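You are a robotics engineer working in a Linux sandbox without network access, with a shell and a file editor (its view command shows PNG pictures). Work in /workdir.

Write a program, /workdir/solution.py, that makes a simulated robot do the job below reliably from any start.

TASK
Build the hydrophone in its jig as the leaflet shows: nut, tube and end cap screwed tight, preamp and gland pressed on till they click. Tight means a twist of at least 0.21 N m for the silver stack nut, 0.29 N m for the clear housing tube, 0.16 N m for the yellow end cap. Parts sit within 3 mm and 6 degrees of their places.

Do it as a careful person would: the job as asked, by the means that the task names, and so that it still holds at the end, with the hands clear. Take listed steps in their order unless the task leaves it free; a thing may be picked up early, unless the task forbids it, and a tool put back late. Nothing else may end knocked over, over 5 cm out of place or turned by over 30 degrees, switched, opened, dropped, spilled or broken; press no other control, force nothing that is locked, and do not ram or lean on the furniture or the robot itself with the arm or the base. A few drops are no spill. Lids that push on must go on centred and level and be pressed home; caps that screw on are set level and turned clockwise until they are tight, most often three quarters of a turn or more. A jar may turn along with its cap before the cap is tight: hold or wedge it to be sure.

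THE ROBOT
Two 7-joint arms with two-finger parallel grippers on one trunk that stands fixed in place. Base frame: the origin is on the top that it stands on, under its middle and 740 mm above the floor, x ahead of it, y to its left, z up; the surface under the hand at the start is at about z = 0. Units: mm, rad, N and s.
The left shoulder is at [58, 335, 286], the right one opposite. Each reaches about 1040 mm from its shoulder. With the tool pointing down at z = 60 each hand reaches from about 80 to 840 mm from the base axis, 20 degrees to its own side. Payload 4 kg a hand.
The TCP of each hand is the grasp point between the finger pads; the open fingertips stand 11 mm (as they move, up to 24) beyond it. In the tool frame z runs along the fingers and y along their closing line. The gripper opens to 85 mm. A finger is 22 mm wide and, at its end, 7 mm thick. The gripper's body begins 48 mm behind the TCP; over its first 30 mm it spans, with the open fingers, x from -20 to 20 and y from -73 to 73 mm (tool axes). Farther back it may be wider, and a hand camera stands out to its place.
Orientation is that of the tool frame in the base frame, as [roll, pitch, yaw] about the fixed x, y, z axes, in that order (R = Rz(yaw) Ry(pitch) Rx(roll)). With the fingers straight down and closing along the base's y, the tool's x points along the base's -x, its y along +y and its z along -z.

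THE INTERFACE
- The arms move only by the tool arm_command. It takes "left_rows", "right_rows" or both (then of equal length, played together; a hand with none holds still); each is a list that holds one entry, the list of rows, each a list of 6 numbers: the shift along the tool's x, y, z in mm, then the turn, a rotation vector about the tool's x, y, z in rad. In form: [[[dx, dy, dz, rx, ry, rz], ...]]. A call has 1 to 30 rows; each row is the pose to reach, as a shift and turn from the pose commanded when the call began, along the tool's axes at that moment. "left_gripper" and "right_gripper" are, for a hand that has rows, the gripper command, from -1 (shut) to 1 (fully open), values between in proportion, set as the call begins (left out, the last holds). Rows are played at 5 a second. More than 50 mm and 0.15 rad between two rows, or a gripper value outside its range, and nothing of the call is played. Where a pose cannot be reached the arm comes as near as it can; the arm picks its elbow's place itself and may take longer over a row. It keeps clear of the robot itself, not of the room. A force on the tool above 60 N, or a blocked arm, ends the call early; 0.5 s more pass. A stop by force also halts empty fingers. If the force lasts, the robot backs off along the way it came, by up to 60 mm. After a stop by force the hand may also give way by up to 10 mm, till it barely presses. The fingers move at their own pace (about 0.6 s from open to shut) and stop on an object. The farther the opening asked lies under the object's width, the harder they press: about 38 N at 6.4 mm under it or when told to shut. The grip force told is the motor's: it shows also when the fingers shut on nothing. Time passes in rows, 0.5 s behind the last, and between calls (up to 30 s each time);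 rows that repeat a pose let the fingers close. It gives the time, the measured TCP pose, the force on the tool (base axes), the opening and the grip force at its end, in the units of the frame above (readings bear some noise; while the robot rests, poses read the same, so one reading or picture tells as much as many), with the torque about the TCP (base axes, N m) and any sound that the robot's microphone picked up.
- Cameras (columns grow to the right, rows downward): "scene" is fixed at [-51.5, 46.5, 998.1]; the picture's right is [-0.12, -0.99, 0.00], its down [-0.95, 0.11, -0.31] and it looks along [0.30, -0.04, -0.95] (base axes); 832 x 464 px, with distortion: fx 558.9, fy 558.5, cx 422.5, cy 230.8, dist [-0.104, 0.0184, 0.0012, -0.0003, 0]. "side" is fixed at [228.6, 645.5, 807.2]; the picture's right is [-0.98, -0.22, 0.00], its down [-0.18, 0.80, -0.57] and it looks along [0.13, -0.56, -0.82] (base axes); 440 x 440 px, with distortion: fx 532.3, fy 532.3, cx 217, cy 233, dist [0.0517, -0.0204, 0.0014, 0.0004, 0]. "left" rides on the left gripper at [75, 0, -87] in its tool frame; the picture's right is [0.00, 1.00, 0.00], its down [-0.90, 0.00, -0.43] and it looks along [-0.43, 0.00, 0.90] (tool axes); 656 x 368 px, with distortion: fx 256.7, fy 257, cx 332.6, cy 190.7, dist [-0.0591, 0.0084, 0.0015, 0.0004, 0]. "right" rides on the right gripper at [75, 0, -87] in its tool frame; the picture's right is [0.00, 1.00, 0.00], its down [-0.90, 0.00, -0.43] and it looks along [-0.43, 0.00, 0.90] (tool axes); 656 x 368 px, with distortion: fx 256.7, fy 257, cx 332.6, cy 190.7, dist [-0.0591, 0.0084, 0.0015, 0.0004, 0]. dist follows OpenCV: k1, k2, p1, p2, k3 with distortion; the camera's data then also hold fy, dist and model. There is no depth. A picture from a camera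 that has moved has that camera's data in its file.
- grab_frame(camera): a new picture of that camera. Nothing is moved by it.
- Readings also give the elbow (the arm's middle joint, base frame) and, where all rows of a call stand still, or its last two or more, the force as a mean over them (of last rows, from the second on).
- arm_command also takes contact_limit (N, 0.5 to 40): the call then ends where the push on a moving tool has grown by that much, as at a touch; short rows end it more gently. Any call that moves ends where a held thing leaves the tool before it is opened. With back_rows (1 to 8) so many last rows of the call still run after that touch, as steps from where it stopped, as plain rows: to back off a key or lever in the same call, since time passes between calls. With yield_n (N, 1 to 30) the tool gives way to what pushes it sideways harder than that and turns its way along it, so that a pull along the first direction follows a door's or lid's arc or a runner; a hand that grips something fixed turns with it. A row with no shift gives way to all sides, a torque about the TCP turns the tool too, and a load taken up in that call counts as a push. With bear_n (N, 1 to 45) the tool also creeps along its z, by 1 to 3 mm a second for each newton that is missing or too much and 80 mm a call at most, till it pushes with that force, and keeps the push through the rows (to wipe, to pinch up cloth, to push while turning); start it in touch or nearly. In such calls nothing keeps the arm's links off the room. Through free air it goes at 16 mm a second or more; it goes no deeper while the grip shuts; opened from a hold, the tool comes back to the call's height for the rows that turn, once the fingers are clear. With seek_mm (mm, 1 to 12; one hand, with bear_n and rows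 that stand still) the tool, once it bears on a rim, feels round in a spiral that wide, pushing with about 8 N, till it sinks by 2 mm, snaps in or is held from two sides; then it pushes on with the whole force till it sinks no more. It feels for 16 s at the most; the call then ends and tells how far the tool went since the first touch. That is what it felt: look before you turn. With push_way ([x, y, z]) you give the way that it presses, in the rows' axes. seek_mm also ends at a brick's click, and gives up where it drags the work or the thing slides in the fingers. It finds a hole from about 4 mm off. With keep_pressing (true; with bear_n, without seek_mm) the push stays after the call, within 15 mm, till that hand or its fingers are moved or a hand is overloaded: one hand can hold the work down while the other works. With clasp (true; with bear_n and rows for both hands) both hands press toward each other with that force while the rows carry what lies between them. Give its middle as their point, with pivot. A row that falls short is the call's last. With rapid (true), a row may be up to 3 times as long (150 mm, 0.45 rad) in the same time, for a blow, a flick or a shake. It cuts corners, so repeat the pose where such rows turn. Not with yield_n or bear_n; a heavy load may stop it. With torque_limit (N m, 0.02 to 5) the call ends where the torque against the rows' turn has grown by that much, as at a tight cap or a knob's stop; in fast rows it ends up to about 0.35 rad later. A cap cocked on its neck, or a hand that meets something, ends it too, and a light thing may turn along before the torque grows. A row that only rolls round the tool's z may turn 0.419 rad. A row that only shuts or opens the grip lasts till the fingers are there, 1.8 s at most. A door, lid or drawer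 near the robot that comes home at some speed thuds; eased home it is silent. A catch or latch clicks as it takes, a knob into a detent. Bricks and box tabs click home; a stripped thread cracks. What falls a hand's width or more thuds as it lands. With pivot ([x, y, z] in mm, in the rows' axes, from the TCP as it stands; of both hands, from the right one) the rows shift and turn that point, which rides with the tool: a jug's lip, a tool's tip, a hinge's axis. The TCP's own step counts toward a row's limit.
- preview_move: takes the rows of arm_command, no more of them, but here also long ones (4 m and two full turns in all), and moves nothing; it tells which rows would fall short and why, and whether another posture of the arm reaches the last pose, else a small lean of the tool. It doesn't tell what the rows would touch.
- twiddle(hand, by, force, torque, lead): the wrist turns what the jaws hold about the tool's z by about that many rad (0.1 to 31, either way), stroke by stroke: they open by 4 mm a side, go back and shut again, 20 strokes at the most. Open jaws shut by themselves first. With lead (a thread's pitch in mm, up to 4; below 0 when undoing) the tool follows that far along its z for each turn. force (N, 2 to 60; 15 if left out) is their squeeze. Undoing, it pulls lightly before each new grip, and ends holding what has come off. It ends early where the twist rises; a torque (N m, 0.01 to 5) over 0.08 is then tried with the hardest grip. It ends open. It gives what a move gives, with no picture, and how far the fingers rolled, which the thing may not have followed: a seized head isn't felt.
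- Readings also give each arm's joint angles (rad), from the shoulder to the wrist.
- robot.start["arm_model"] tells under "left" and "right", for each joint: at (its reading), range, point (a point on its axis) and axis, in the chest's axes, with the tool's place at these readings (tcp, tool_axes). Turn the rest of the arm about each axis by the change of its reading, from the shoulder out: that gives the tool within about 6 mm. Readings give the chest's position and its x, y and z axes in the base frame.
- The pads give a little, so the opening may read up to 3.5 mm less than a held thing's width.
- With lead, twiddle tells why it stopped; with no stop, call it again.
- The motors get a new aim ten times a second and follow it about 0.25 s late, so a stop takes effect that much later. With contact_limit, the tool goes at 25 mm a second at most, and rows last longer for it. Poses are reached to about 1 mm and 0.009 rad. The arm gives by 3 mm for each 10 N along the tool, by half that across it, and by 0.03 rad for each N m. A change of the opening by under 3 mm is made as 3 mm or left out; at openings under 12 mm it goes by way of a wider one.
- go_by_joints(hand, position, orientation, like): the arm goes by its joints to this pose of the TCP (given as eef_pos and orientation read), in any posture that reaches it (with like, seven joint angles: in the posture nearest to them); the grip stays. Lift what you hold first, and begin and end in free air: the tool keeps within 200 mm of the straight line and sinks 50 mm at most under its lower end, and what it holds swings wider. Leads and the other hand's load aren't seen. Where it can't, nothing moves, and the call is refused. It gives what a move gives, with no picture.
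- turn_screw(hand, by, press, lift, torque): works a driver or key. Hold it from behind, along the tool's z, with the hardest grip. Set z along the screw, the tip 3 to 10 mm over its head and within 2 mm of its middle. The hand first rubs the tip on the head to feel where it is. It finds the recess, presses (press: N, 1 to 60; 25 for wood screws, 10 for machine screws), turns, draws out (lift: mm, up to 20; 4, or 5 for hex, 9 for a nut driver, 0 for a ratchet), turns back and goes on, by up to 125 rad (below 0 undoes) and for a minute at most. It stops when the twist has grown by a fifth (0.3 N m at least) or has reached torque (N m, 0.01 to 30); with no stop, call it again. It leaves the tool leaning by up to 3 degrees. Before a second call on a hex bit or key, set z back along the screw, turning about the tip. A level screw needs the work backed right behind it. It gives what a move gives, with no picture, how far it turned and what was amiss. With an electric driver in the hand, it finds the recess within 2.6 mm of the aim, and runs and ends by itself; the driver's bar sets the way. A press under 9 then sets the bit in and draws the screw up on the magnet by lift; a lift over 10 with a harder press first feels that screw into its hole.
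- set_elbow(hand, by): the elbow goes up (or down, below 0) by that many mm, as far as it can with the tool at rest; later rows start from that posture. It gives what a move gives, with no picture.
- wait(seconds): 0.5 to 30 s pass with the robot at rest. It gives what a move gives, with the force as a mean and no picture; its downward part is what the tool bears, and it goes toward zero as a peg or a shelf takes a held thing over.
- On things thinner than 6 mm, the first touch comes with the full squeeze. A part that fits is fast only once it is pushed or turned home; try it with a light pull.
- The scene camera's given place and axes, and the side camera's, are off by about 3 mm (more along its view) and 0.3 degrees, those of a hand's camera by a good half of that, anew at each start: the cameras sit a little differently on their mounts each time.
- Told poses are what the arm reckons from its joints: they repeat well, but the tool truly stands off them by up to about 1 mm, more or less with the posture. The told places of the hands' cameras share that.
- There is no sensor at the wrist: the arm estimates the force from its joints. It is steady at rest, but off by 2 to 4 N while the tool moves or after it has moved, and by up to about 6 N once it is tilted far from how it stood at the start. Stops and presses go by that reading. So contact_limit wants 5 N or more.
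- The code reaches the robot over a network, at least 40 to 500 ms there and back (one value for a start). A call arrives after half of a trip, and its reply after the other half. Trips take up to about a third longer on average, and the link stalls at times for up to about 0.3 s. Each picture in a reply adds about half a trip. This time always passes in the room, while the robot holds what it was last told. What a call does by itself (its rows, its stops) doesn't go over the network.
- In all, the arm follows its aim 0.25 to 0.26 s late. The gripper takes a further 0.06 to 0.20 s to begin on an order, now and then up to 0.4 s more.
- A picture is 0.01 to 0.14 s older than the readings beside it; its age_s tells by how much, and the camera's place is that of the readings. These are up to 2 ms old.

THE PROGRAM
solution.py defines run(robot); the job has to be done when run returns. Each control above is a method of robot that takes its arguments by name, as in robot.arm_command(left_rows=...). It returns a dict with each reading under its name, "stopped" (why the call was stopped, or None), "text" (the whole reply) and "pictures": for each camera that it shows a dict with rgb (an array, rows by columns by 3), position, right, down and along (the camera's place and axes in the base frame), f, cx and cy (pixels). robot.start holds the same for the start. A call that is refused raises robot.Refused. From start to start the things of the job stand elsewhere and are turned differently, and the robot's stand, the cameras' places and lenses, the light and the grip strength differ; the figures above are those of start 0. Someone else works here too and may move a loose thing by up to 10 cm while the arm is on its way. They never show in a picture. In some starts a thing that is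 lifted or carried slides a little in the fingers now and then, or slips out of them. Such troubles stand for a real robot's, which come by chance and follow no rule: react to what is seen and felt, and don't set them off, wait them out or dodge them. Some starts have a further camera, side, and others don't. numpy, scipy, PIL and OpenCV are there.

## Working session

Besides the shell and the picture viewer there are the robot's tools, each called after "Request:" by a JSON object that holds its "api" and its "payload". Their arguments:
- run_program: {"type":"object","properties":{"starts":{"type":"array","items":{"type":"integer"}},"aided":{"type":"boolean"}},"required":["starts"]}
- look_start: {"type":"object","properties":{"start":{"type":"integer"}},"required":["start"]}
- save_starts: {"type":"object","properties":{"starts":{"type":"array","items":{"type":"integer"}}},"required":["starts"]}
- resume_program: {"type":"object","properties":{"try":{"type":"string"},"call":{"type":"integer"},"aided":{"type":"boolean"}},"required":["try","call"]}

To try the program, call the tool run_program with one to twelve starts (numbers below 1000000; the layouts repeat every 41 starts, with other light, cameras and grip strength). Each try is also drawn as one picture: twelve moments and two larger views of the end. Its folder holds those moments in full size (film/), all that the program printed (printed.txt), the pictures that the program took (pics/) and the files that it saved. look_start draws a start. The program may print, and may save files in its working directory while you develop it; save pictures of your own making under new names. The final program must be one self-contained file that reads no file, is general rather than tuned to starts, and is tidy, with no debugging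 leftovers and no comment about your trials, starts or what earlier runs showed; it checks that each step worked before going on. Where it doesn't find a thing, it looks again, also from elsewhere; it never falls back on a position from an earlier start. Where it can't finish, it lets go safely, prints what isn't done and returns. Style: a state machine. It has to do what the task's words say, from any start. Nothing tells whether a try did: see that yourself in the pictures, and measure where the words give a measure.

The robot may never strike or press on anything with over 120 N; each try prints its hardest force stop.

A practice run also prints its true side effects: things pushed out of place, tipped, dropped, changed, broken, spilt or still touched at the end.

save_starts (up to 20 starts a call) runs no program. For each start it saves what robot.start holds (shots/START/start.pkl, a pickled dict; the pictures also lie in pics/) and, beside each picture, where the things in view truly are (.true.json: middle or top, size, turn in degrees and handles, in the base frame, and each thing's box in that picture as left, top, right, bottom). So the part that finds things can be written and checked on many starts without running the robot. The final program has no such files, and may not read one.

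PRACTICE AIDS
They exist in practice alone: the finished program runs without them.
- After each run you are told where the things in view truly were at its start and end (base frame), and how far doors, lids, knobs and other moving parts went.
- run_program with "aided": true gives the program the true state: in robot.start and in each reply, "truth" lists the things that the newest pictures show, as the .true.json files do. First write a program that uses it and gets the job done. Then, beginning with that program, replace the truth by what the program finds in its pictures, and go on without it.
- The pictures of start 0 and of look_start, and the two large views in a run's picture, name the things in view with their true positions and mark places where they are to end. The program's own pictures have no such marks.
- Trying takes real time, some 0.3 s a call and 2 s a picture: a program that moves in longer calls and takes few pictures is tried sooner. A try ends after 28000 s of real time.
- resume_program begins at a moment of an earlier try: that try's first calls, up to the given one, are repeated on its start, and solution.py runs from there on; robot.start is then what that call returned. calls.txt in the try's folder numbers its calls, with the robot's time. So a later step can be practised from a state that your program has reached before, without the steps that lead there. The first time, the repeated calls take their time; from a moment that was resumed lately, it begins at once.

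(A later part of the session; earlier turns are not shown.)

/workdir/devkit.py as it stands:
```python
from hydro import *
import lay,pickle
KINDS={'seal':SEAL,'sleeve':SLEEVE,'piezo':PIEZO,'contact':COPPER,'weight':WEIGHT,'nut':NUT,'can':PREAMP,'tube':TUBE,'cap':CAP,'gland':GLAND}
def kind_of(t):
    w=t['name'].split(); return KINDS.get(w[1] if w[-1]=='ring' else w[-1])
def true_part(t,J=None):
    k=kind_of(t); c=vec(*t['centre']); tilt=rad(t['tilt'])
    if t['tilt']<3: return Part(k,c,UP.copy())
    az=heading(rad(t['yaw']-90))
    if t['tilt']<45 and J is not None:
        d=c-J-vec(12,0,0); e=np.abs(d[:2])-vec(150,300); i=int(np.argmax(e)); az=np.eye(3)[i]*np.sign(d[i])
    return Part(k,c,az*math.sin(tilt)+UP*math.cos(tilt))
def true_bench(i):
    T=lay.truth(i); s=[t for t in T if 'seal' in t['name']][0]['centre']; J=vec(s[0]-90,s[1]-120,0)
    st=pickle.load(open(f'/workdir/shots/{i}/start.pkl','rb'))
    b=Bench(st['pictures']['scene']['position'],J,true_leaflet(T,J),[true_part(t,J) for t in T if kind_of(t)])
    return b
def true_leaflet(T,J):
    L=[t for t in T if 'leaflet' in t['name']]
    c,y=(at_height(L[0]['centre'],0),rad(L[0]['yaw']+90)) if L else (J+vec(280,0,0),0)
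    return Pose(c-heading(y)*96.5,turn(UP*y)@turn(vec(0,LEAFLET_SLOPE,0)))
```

```bash
cd /workdir && ls && wc -l src/* && cat build.sh solution.py harness.py
```

```text
__pycache__
build.sh
collect.py
colours.pkl
devkit.py
devlib.py
exp.py
gt.pkl
harness.py
hydro.py
lay.py
mont.py
mounts.pkl
pics
rig.py
runs
shotlib.py
shots
solution.py
src
start0
sub.py
t
v
vis.py
  164 src/a_geometry.py
  107 src/b_body.py
  178 src/c_arm.py
  208 src/d_kit.py
  274 src/e_plans.py
  268 src/f_sight.py
  199 src/g_eyes.py
  142 src/h_stock.py
   83 src/i_hands.py
  353 src/j_job.py
 1976 total
#!/bin/sh
cd /workdir && cat src/*.py > hydro.py
import sys; sys.path.insert(0,'/workdir')
from harness import launch
def run(robot): launch(robot,stop=lambda job,name: job.bench.done>=4 or job.troubles>=4)
"""dev only: runs hydro.Job with logging"""
import os
os.environ['OMP_NUM_THREADS']=os.environ['OPENBLAS_NUM_THREADS']='1'
import sys,time,pickle,copyreg,traceback,resource
import hydro as H
from hydro import *
from devkit import kind_of,true_part,KINDS
cv2.setNumThreads(1)
np.set_printoptions(suppress=True,linewidth=200)
KN={k.name:k for k in KINDS.values()}
def _kind(n): return KN[n]
copyreg.pickle(Kind,lambda k:(_kind,(k.name,)))
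_init=View.__init__
def init(s,picture,camera,white):
    _init(s,picture,camera,white); s.src=(picture,white)
View.__init__=init
def _view(pic,camera,white,clear):
    pic=dict(pic); pic['rgb']=cv2.imdecode(pic.pop('png'),1); v=View(pic,camera,white)
    v.clear=cv2.imdecode(clear,0).astype(np.float32); return v
def red(v):
    pic=dict(v.src[0]); pic['png']=cv2.imencode('.png',pic.pop('rgb'))[1]
    return _view,(pic,v.camera,v.src[1],cv2.imencode('.png',v.clear.astype(np.uint8))[1])
copyreg.pickle(View,red)
def records(run,name=None):
    f=open(f'/workdir/runs/{run}/calls.pkl','rb')
    while True:
        try: head=pickle.load(f); body=pickle.load(f)
        except EOFError: return
        if name is None or head['name']==name: yield head,(lambda body=body:pickle.loads(body))
class Proxy:
    def __init__(s,robot):
        s.robot=robot; s.start=robot.start; s.Refused=robot.Refused; s.n=0; s.t=robot.start.get('t',0); s.truth=[]; s.log=open('log.txt','w',buffering=1)
    def say(s,*a): print(f'[{s.n} {s.t:.0f}]',*a,file=s.log)
    def __getattr__(s,name):
        def call(**k):
            try: r=getattr(s.robot,name)(**k)
            except s.Refused as e: s.n+=1; s.say('   REFUSED',name,e); raise
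            s.n+=1; s.t=r.get('t',s.t)
            if name=='grab_frame': s.truth=r.get('truth') or []
            side=k.get('hand') or ('left' if 'left_rows' in k else 'right')
            extra=[l for l in r['text'].split('\n') if l and not l.startswith(('left_','right_','chest','t:','stops so','picture','truth'))]
            if name in('twiddle','set_elbow') or r.get('stopped') or 'bear_n' in k or 'heard' in r['text']:
                s.say('     ',name,{a:b for a,b in k.items() if a in('bear_n','seek_mm','by')},'p',r.get(side+'_eef_pos'),'F',r.get(side+'_contact_force'),'Mz',r[side+'_moment'][2],'w',r[side+'_width'],'q7',r[side+'_joint angles'][6],'|',' '.join(extra)[:260])
            if name=='preview_move' and 'fall short' in r['text']: s.say('      preview:',r['text'][:150].replace('\n',' '))
            return r
        return call
def launch(robot,resume=None,stop=None,hook=None):
    P=Proxy(robot); t0=time.time(); out=open('calls.pkl','wb'); states=open('states.pkl','wb')
    def true_of(p):
        c=[t for t in P.truth if kind_of(t) is p.kind]
        if not c: return ''
        t=min(c,key=lambda t:np.linalg.norm(t['centre']-p.at)); return f"true {t['centre']} tilt {t['tilt']} err {(p.at-t['centre']).round(1)}"
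    def desc(p): return 'None' if p is None else f'{p.kind.name} {p.at.round(1)} ax {p.axis.round(2)} {true_of(p)}'
    def wrap(name,show):
        f=getattr(H,name)
        def g(*a):
            body=pickle.dumps(a) if name!='take_stock' or len(a[1])<3 else pickle.dumps(None)
            r=f(*a); pickle.dump(dict(name=name,n=P.n,truth=P.truth,done=job.bench.done),out); pickle.dump(body,out); out.flush(); P.say('   ',name,show(a,r)); return r
        setattr(H,name,g)
    def sc(v,p): return '' if p is None else f' sc {match(v,shape_of(p.kind),p.pose)[0]:.2f}'
    wrap('take_stock',lambda a,r:'; '.join((desc(p) if len(a)>4 and p.kind is a[4] and np.linalg.norm(p.at-a[2])<50 else p.kind.name[:5])+f' {s:.2f}' for p,s in r.items()))
    wrap('find_again',lambda a,r:'None' if r is None else f'shift {(r.at-a[1].at).round(1)} {true_of(r)}'+sc(a[0],r))
    wrap('find_held',lambda a,r:'None' if r is None else f'change {(r.at-a[2].at).round(1)} {math.degrees(angle_between(r.axis,a[2].axis)):.1f}deg {true_of(r.carried_to(a[1]))}'+sc(a[0],r.carried_to(a[1])))
    wrap('find_rod',lambda a,r:f'{r.round(1)} change {(r-a[2]).round(1)}')
    wrap('find_on_work',lambda a,r:desc(r)+sc(a[0],r))
    if 'pictures' not in P.start or 'scene' not in P.start['pictures']:
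        P.start=dict(robot.start); P.start.update(robot.wait(seconds=.5)); P.start['pictures']={'scene':{'position':[0,0,900]}}
    job=Job(P); first=State.SURVEY
    if resume:
        f=open(f'/workdir/runs/{resume[0]}/states.pkl','rb')
        while True:
            st=pickle.load(f)
            if st['n']==resume[1]: break
        job.bench.__dict__.update(st['bench']); job.eyes.__dict__.update(st['eyes']); job.__dict__.update(st['job']); job.arm=job.hands.arms[st['side']]
        for s,(aim,op) in st['arms'].items(): job.hands.arms[s].aim,job.hands.arms[s].opening=aim,op
        first=State[st['state']]; P.n=resume[1]
    count=Counter()
    def state(name,f):
        def g():
            pickle.dump(dict(n=P.n,state=name,bench=job.bench.__dict__,eyes={k:getattr(job.eyes,k) for k in('mounts','whites','fixed')},side=job.arm.side,arms={s:(a.aim,a.opening) for s,a in job.hands.arms.items()},
                job={k:v for k,v in job.__dict__.items() if k not in('bench','hands','eyes','arm') and not callable(v)}),states); states.flush()
            P.say(name,job.bench.done,job.arm.side[0],f'cpu {time.process_time():.0f}'); count[name]+=1
            if stop and stop(job,name): return State.END
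            if hook: hook(job,name,P)
            try: return f()
            except Trouble as e: P.say('TROUBLE',e); raise
        return g
    for s in State:
        if s is not State.END: setattr(job,s.name.lower(),state(s.name,getattr(job,s.name.lower())))
    if resume: job.survey=lambda:first
    try: job.run()
    except Exception: print(traceback.format_exc()[-900:]); P.say(traceback.format_exc())
    print(f'sim {P.t:.0f} real {time.time()-t0:.0f} cpu {time.process_time():.0f} MB {resource.getrusage(0).ru_maxrss//1024}')
```

```bash
cd /workdir && cat src/a_*.py src/b_*.py src/c_*.py
```

```text
"""Builds the hydrophone in its jig with a two-armed robot. Units: mm, rad, N."""
import math
from collections import Counter
from contextlib import suppress
from copy import copy
from dataclasses import dataclass, field, replace
from enum import Enum, auto
from functools import cache, cached_property
from itertools import chain, islice, product

import cv2
import numpy as np
from scipy.optimize import least_squares
from scipy.spatial.transform import Rotation

# ---------------------------------------------------------------- geometry

UP = np.array([0.0, 0.0, 1.0])
TOOL_DOWN = np.diag([-1.0, 1.0, -1.0])
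rad = math.radians


def vec(*values):
    return np.array(values, float)


def unit(v):
    return v / np.sqrt((v * v).sum(-1, keepdims=True) + 1e-24)


def turn(rotvec):
    return cv2.Rodrigues(rotvec)[0]


def rotvec_of(matrix):
    return Rotation.from_matrix(matrix).as_rotvec()


def wrap(angle):
    return (angle + math.pi) % (2 * math.pi) - math.pi


def bearing(v):
    return math.atan2(v[1], v[0])


def heading(angle):
    return vec(math.cos(angle), math.sin(angle), 0)


def angle_between(a, b):
    return math.acos(min(max(unit(a) @ unit(b), -1), 1))


def across(direction):
    """A level direction at right angles to the given one."""
    return unit(vec(-direction[1], direction[0] + 1e-7, 0))


def shortest_turn(a, b):
    """The least rotation that takes direction a to direction b."""
    return turn(unit(np.cross(a, b) + 1e-7 * across(a)) * angle_between(a, b))


def at_height(point, z):
    return vec(point[0], point[1], z)


def hoop(radius, height, spacing):
    """Points round a circle, and the directions out from its middle."""
    angles = np.linspace(0, 2 * math.pi, max(10, round(2 * math.pi * radius / spacing)), endpoint=False)
    outward = np.column_stack([np.cos(angles), np.sin(angles), 0 * angles])
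    return radius * outward + UP * height, outward


def stroke(start, end, spacing):
    """Points along a line, and its direction at each."""
    count = math.ceil(np.linalg.norm(end - start) / spacing)
    return start + (np.arange(count)[:, None] + 0.5) / count * (end - start), np.tile(unit(end - start), (count, 1))


def tool_axes(yaw, lean=0.0):
    """Fingers down, camera on the side opposite to yaw; lean > 0 lowers the camera's side."""
    return turn(UP * yaw) @ turn(vec(0, -lean, 0)) @ TOOL_DOWN


def yaw_and_tilt(axes):
    """Splits tool axes into a yaw and a tilt (a rotation vector in the yawed frame)."""
    tilt = shortest_turn(-UP, axes[:, 2])
    yaw = bearing(-(tilt.T @ axes)[:, 0])
    return yaw, turn(-UP * yaw) @ rotvec_of(tilt)


@dataclass
class Pose:
    at: np.ndarray
    axes: np.ndarray

    def to_world(self, points):
        return points @ self.axes.T + self.at

    def to_local(self, points):
        return (points - self.at) @ self.axes

    def moved(self, shift):
        return Pose(self.at + shift, self.axes)

    def towards(self, other, share):
        swing = rotvec_of(self.axes.T @ other.axes)
        return Pose(self.at + share * (other.at - self.at), self.axes @ turn(share * swing))


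@dataclass
class Cylinder:
    """An obstacle between two end points."""
    foot: np.ndarray
    head: np.ndarray
    radius: float

    @staticmethod
    def standing(place, radius, top, bottom=-20.0):
        return Cylinder(at_height(place, bottom), at_height(place, top), radius)

    def points(self, spacing=12.0):
        """Points round the cylinder."""
        length = np.linalg.norm(self.head - self.foot)
        pose = Pose(self.foot, shortest_turn(UP, self.head - self.foot))
        heights = np.linspace(0, length, 2 + int(length / spacing / 2))
        return pose.to_world(np.vstack([hoop(self.radius, height, spacing)[0] for height in heights]))

    def distance(self, points):
        half = np.linalg.norm(self.head - self.foot) / 2
        axis = unit(self.head - self.foot)
        offset = points - (self.foot + self.head) / 2
        along = offset @ axis
        out = np.sqrt(np.maximum((offset ** 2).sum(-1) - along ** 2, 0)) - self.radius
        over = np.abs(along) - half
        return np.hypot(np.maximum(out, 0), np.maximum(over, 0)) + np.minimum(np.maximum(out, over), 0)


@dataclass
class Box:
    """An obstacle with a pose and half sizes."""
    pose: Pose
    half: np.ndarray

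    @staticmethod
    def between(low, high):
        low, high = vec(*low), vec(*high)
        return Box(Pose((low + high) / 2, np.eye(3)), (high - low) / 2)

    def distance(self, points):
        out = np.abs(self.pose.to_local(points)) - self.half
        return np.linalg.norm(np.maximum(out, 0), axis=-1) + np.minimum(out.max(-1), 0)


def clearance(points, obstacles, enough=40.0):
    """The least distance from the points to any obstacle; from `enough` on it is not told apart."""
    middle = (points.min(0) + points.max(0)) / 2
    spread = np.linalg.norm(points - middle, axis=1).max()
    near = (o for o in obstacles if o.distance(middle) < spread + enough)
    return min([enough] + [float(o.distance(points).min()) for o in near])


# ---------------------------------------------------------------- the robot's body

SIDES = {"left": 1, "right": -1}
UPPER_ARM, FOREARM, WRIST_TO_TCP = 421.0, 314.5, 309.5
CAMERA_IN_TOOL = vec(75, 0, -87)
PAD_HALF, PALM, FULL_OPENING = 11.0, 46.0, 85.0


def shoulder(side):
    return vec(58, 335 * SIDES[side], 286)


def tip_reach(opening):
    """How far the fingertips stand beyond the TCP."""
    return float(np.interp(opening, [0, 20, 38, 57, 70.6, 85.3], [23.7, 23.8, 22.4, 19.2, 15.8, 10.7]))


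def block_points(low, high, step):
    """Points on the faces of a box."""
    ticks = [np.linspace(a, b, max(2, math.ceil((b - a) / step) + 1)) for a, b in zip(low, high)]
    grid = np.stack(np.meshgrid(*ticks, indexing="ij"), -1).reshape(-1, 3)
    return grid[(np.isclose(grid, low) | np.isclose(grid, high)).any(1)]


@cache
def finger_points(opening):
    """Points on both fingers, in the tool frame."""
    y, tip = opening / 2, tip_reach(opening)
    one = np.vstack([block_points((-11, y, tip - 10), (11, y + 7, tip), 4),
                     block_points((-11, y, tip - 38), (11, y + 14, tip - 10), 7),
                     block_points((-17, y + 2, tip - 52), (17, y + 26, tip - 38), 9)])
    return np.vstack([one, one * vec(1, -1, 1)])


def jaw_points(opening):
    """For each finger, points round it and round its links."""
    finger = np.split(finger_points(round(opening)), 2)[0]
    link = block_points((-19, opening / 2, -75), (19, 52 + opening / 4, -50), 40)
    return [points * vec(1, side, 1) for points in (finger, link) for side in (1, -1)]


def housing_points(opening):
    """Points on the gripper's body, the camera and the wrist, in the tool frame."""
    span = 62 + 11 * opening / FULL_OPENING
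    return np.vstack([block_points((-20, -span, -88), (20, span, -PALM), 14),
                      block_points((-58, -40, -135), (40, 40, -88), 18),
                      block_points((52, -20, -125), (96, 20, -78), 14),
                      block_points((-46, -50, -200), (98, 50, -135), 26),
                      block_points((-44, -44, -340), (44, 44, -200), 44)])


@cache
def hand_points(opening):
    return np.vstack([finger_points(opening), housing_points(opening)])


@cache
def hand_envelope():
    """Points round all that the hand may take up, whatever its opening."""
    return np.vstack([block_points((-14, -54, -PALM), (14, 54, tip_reach(0)), 10), hand_points(FULL_OPENING)])


@dataclass
class Posture:
    """The arm's shape with its elbow straight up."""
    elbow: np.ndarray
    roll: np.ndarray       # the last joint, from 0 to 2 pi between its stops
    slack: np.ndarray      # how far the nearest joint is from its limit (below 0: out of reach)


def posture(side, at, axes):
    """The posture for a tool pose, or for a whole array of them."""
    def dot(a, b):
        return np.clip((a * b).sum(-1), -1, 1)

    fingers = axes[..., 2]
    reach = at - WRIST_TO_TCP * fingers - shoulder(side)
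    span = np.linalg.norm(reach, axis=-1, keepdims=True)
    line = reach / span
    hinge = unit(np.cross(UP, line))
    along = (span ** 2 + UPPER_ARM ** 2 - FOREARM ** 2) / (2 * span)
    upper_arm = along * line + np.sqrt(np.maximum(UPPER_ARM ** 2 - along ** 2, 0)) * np.cross(line, hinge)
    forearm = unit(reach - upper_arm)
    bend = np.arccos(dot(forearm, fingers))
    wrist_hinge = unit(np.cross(forearm, fingers))
    roll = np.arctan2(-dot(wrist_hinge, axes[..., 0]), dot(wrist_hinge, axes[..., 1])) % (2 * math.pi)
    slack = np.min([(span[..., 0] - 256) / 60, (722 - span[..., 0]) / 100, 1.98 - bend, (bend - 0.1) * 2.5,
                    2.4 - np.arccos(dot(hinge, wrist_hinge)), (math.pi - 0.3 - np.abs(roll - math.pi)) / 2,
                    1.7 - np.abs(np.arctan2(line[..., 1], line[..., 0])) + np.maximum(line[..., 2] - 0.7, 0) * 3], 0)
    return Posture(shoulder(side) + upper_arm, roll, slack)


def postures(side, poses):
    return posture(side, np.array([p.at for p in poses]), np.array([p.axes for p in poses]))


def links(side, pose, elbow):
    """An arm as obstacles for the other one."""
    wrist = pose.to_world(-WRIST_TO_TCP * UP)
    return [Cylinder(shoulder(side), elbow, 55), Cylinder(elbow, wrist, 52), Cylinder(wrist, pose.at, 80)]


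def strain(slack):
    """A cost that grows toward the arm's limits."""
    return np.maximum(0.4 - slack, 0) ** 2 * 10


# ---------------------------------------------------------------- moving the arms

ASTRAY = 2.5    # a tool that ends farther than this from its aim did not get there
GIVE = vec(0.15, 0.15, 0.3)     # how far the arm gives along the tool's axes (mm/N)


class Trouble(Exception):
    """A step did not work; the job looks again and tries anew."""


def is_gripped(width, expected):
    """Whether fingers that have shut to this width hold a thing of the expected one."""
    return max(expected - 5, 2.5) < width < expected + 4


def clicks(text):
    return "snap" in text or "click" in text


def spaced(corners, step, swing=0.125):
    """Poses along a chain of corners, at most step mm apart, easing in and out."""
    costs = [max(np.linalg.norm(b.at - a.at) / step, np.linalg.norm(rotvec_of(a.axes.T @ b.axes)) / swing, 1e-6)
             for a, b in zip(corners, corners[1:])]
    marks = np.r_[0, np.cumsum(costs)]
    count = math.ceil(marks[-1] + 1) if marks[-1] > 2 else math.ceil(marks[-1])
    paces = np.ones(count)
    if marks[-1] > 2:
        paces[[0, -1]] = 0.5
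    poses = []
    for mark in np.cumsum(paces) / paces.sum() * marks[-1]:
        i = min(np.searchsorted(marks, mark) - 1, len(costs) - 1)
        poses.append(corners[i].towards(corners[i + 1], (mark - marks[i]) / costs[i]))
    return poses


def sweep(side, start, goal, extra_turns, round_shoulder):
    """Poses from start to goal, in a line or in an arc round the shoulder."""
    (yaw0, tilt0), (yaw1, tilt1) = yaw_and_tilt(start.axes), yaw_and_tilt(goal.axes)
    yaw_change = wrap(yaw1 - yaw0) + 2 * math.pi * extra_turns
    w0, w1 = (p.at - WRIST_TO_TCP * p.axes[:, 2] - shoulder(side) for p in (start, goal))
    count = math.ceil(max(np.linalg.norm(goal.at - start.at) / 30, abs(yaw_change) / 0.15,
                          np.linalg.norm(tilt1 - tilt0) / 0.12, 1))
    poses = []
    for s in np.linspace(0, 1, count + 1)[1:]:
        axes = turn(UP * (yaw0 + s * yaw_change)) @ turn(tilt0 + s * (tilt1 - tilt0)) @ TOOL_DOWN
        at = start.at + s * (goal.at - start.at)
        if round_shoulder:
            radius = (1 - s) * np.hypot(*w0[:2]) + s * np.hypot(*w1[:2])
            wrist = radius * heading(bearing(w0) + s * wrap(bearing(w1) - bearing(w0)))
            at = at_height(shoulder(side) + wrist + WRIST_TO_TCP * axes[:, 2], at[2])
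        poses.append(Pose(at, axes))
    return poses


def within_reach(side, poses):
    """Whether the arm can run through the poses with its elbow up; the first may be strained."""
    shapes = postures(side, poses)
    return shapes.slack.min() >= min(shapes.slack[0], 0) - 0.03 and np.abs(np.diff(shapes.roll)).max() < 1.2


def find_routes(side, start, goal, points, obstacles, margin=20.0):
    """Chains of poses to the goal that are in reach and keep the points off the obstacles."""
    ends = np.array([clearance(p.to_world(points), obstacles) for p in (start, goal)])
    if ends[1] < 0:
        return
    level = max(start.at[2], goal.at[2])
    for height in [None] + [level + rise for rise in (0, 50, 100, 160, 230) if level + rise < 420]:
        first, last = ((p if height is None else Pose(at_height(p.at, height), p.axes)) for p in (start, goal))
        for extra_turns, round_shoulder in product((0, 1, -1), (False, True)):
            poses = [start] + spaced([start, first], 25) + sweep(side, first, last, extra_turns, round_shoulder)
            poses += spaced([last, goal], 25)
            away = np.array([[np.linalg.norm(p.at - end.at) for end in (start, goal)] for p in poses])
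            needs = np.minimum((ends + 0.1 * away - 2).min(1), margin)
            if within_reach(side, poses) and all(clearance(p.to_world(points), obstacles, margin) >= need
                                                 for p, need in zip(poses, needs)):
                yield poses


class Arm:
    """One arm with its gripper. It keeps track of the pose that was last commanded."""

    def __init__(self, robot, side, readings):
        self.robot, self.side, self.readings = robot, side, readings
        self.aim = self.pose
        self.opening = FULL_OPENING

    def read(self, name):
        return self.readings[f"{self.side}_{name}"]

    @property
    def pose(self):
        return Pose(vec(*self.read("eef_pos")), Rotation.from_euler("xyz", self.read("orientation")).as_matrix())

    @property
    def width(self):
        return self.read("width")

    def links(self):
        return links(self.side, self.pose, vec(*self.read("elbow")))

    def call(self, name, **arguments):
        try:
            reply = getattr(self.robot, name)(**arguments)
        except self.robot.Refused as refusal:
            raise Trouble(f"{name} was refused: {refusal}") from refusal
        self.readings.update(reply)
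        return reply

    def row(self, pose):
        return np.r_[self.aim.to_local(pose.at), rotvec_of(self.aim.axes.T @ pose.axes)]

    def rows(self, poses):
        """As many of the poses as fit into one call, as rows."""
        rows = [self.row(poses[0])]
        for pose in poses[1:30]:
            if np.linalg.norm(self.row(pose)[3:] - rows[-1][3:]) > 0.148:
                break
            rows.append(self.row(pose))
        return [row.tolist() for row in rows]

    def can_follow(self, poses):
        """Asks the robot whether it reaches all of these poses."""
        chosen = poses[::-max(2, math.ceil(len(poses) / 30))][::-1]
        try:
            reply = self.robot.preview_move(**{f"{self.side}_rows": [[self.row(p).tolist() for p in chosen]]})
        except self.robot.Refused:
            return False
        return "fall short" not in reply["text"]

    def play(self, poses, opening=None, **options):
        """Plays the poses; returns the last reply, which may tell of a stop."""
        while True:
            rows = self.rows(poses)
            if opening is not None:
                self.opening = float(np.clip(opening, 0, FULL_OPENING))
                options[f"{self.side}_gripper"] = 2 * self.opening / FULL_OPENING - 1
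            reply = self.call("arm_command", **{f"{self.side}_rows": [rows]}, **options)
            self.aim = poses[len(rows) - 1]
            astray = np.linalg.norm(self.pose.at - self.aim.at) > ASTRAY
            if reply["stopped"] or astray or "bear_n" in options:
                self.aim = self.pose
                return reply
            self.aim = self.aim.towards(self.pose, 0.2)
            poses = poses[len(rows):]
            if not poses:
                return reply

    def run(self, corners, step=40.0, opening=None):
        """Goes through the corners in free air."""
        for _ in range(2):
            reply = self.play(spaced([self.aim] + corners, step), opening)
            miss = np.linalg.norm(self.pose.at - corners[-1].at)
            if reply["stopped"] or miss > 15:
                raise Trouble(reply["stopped"] or f"the {self.side} hand fell short of its aim")
            if miss <= ASTRAY:
                return
            corners = corners[-1:]

    def feel(self, goal, step=4.0, limit=6.0):
        """Goes gently toward the goal; tells whether it touched something on the way."""
        reply = self.play(spaced([self.aim, goal], step), contact_limit=limit)
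        if "left the tool" in (reply["stopped"] or ""):
            raise Trouble(reply["stopped"])
        return bool(reply["stopped"])

    def grip(self, opening):
        self.play([self.aim] * 2, opening)

    def press(self, force, seconds, **options):
        """Bears straight down with that force, then eases off; returns what the robot told of it."""
        way = self.aim.axes.T @ -UP
        reply = self.play([self.aim] * round(5 * seconds), bear_n=force, push_way=way.tolist(), **options)
        rest = self.pose
        self.aim = rest.moved(rest.axes @ (GIVE * way) * force * (not reply["stopped"]))
        self.play([rest] * 2)
        return reply["text"]
```

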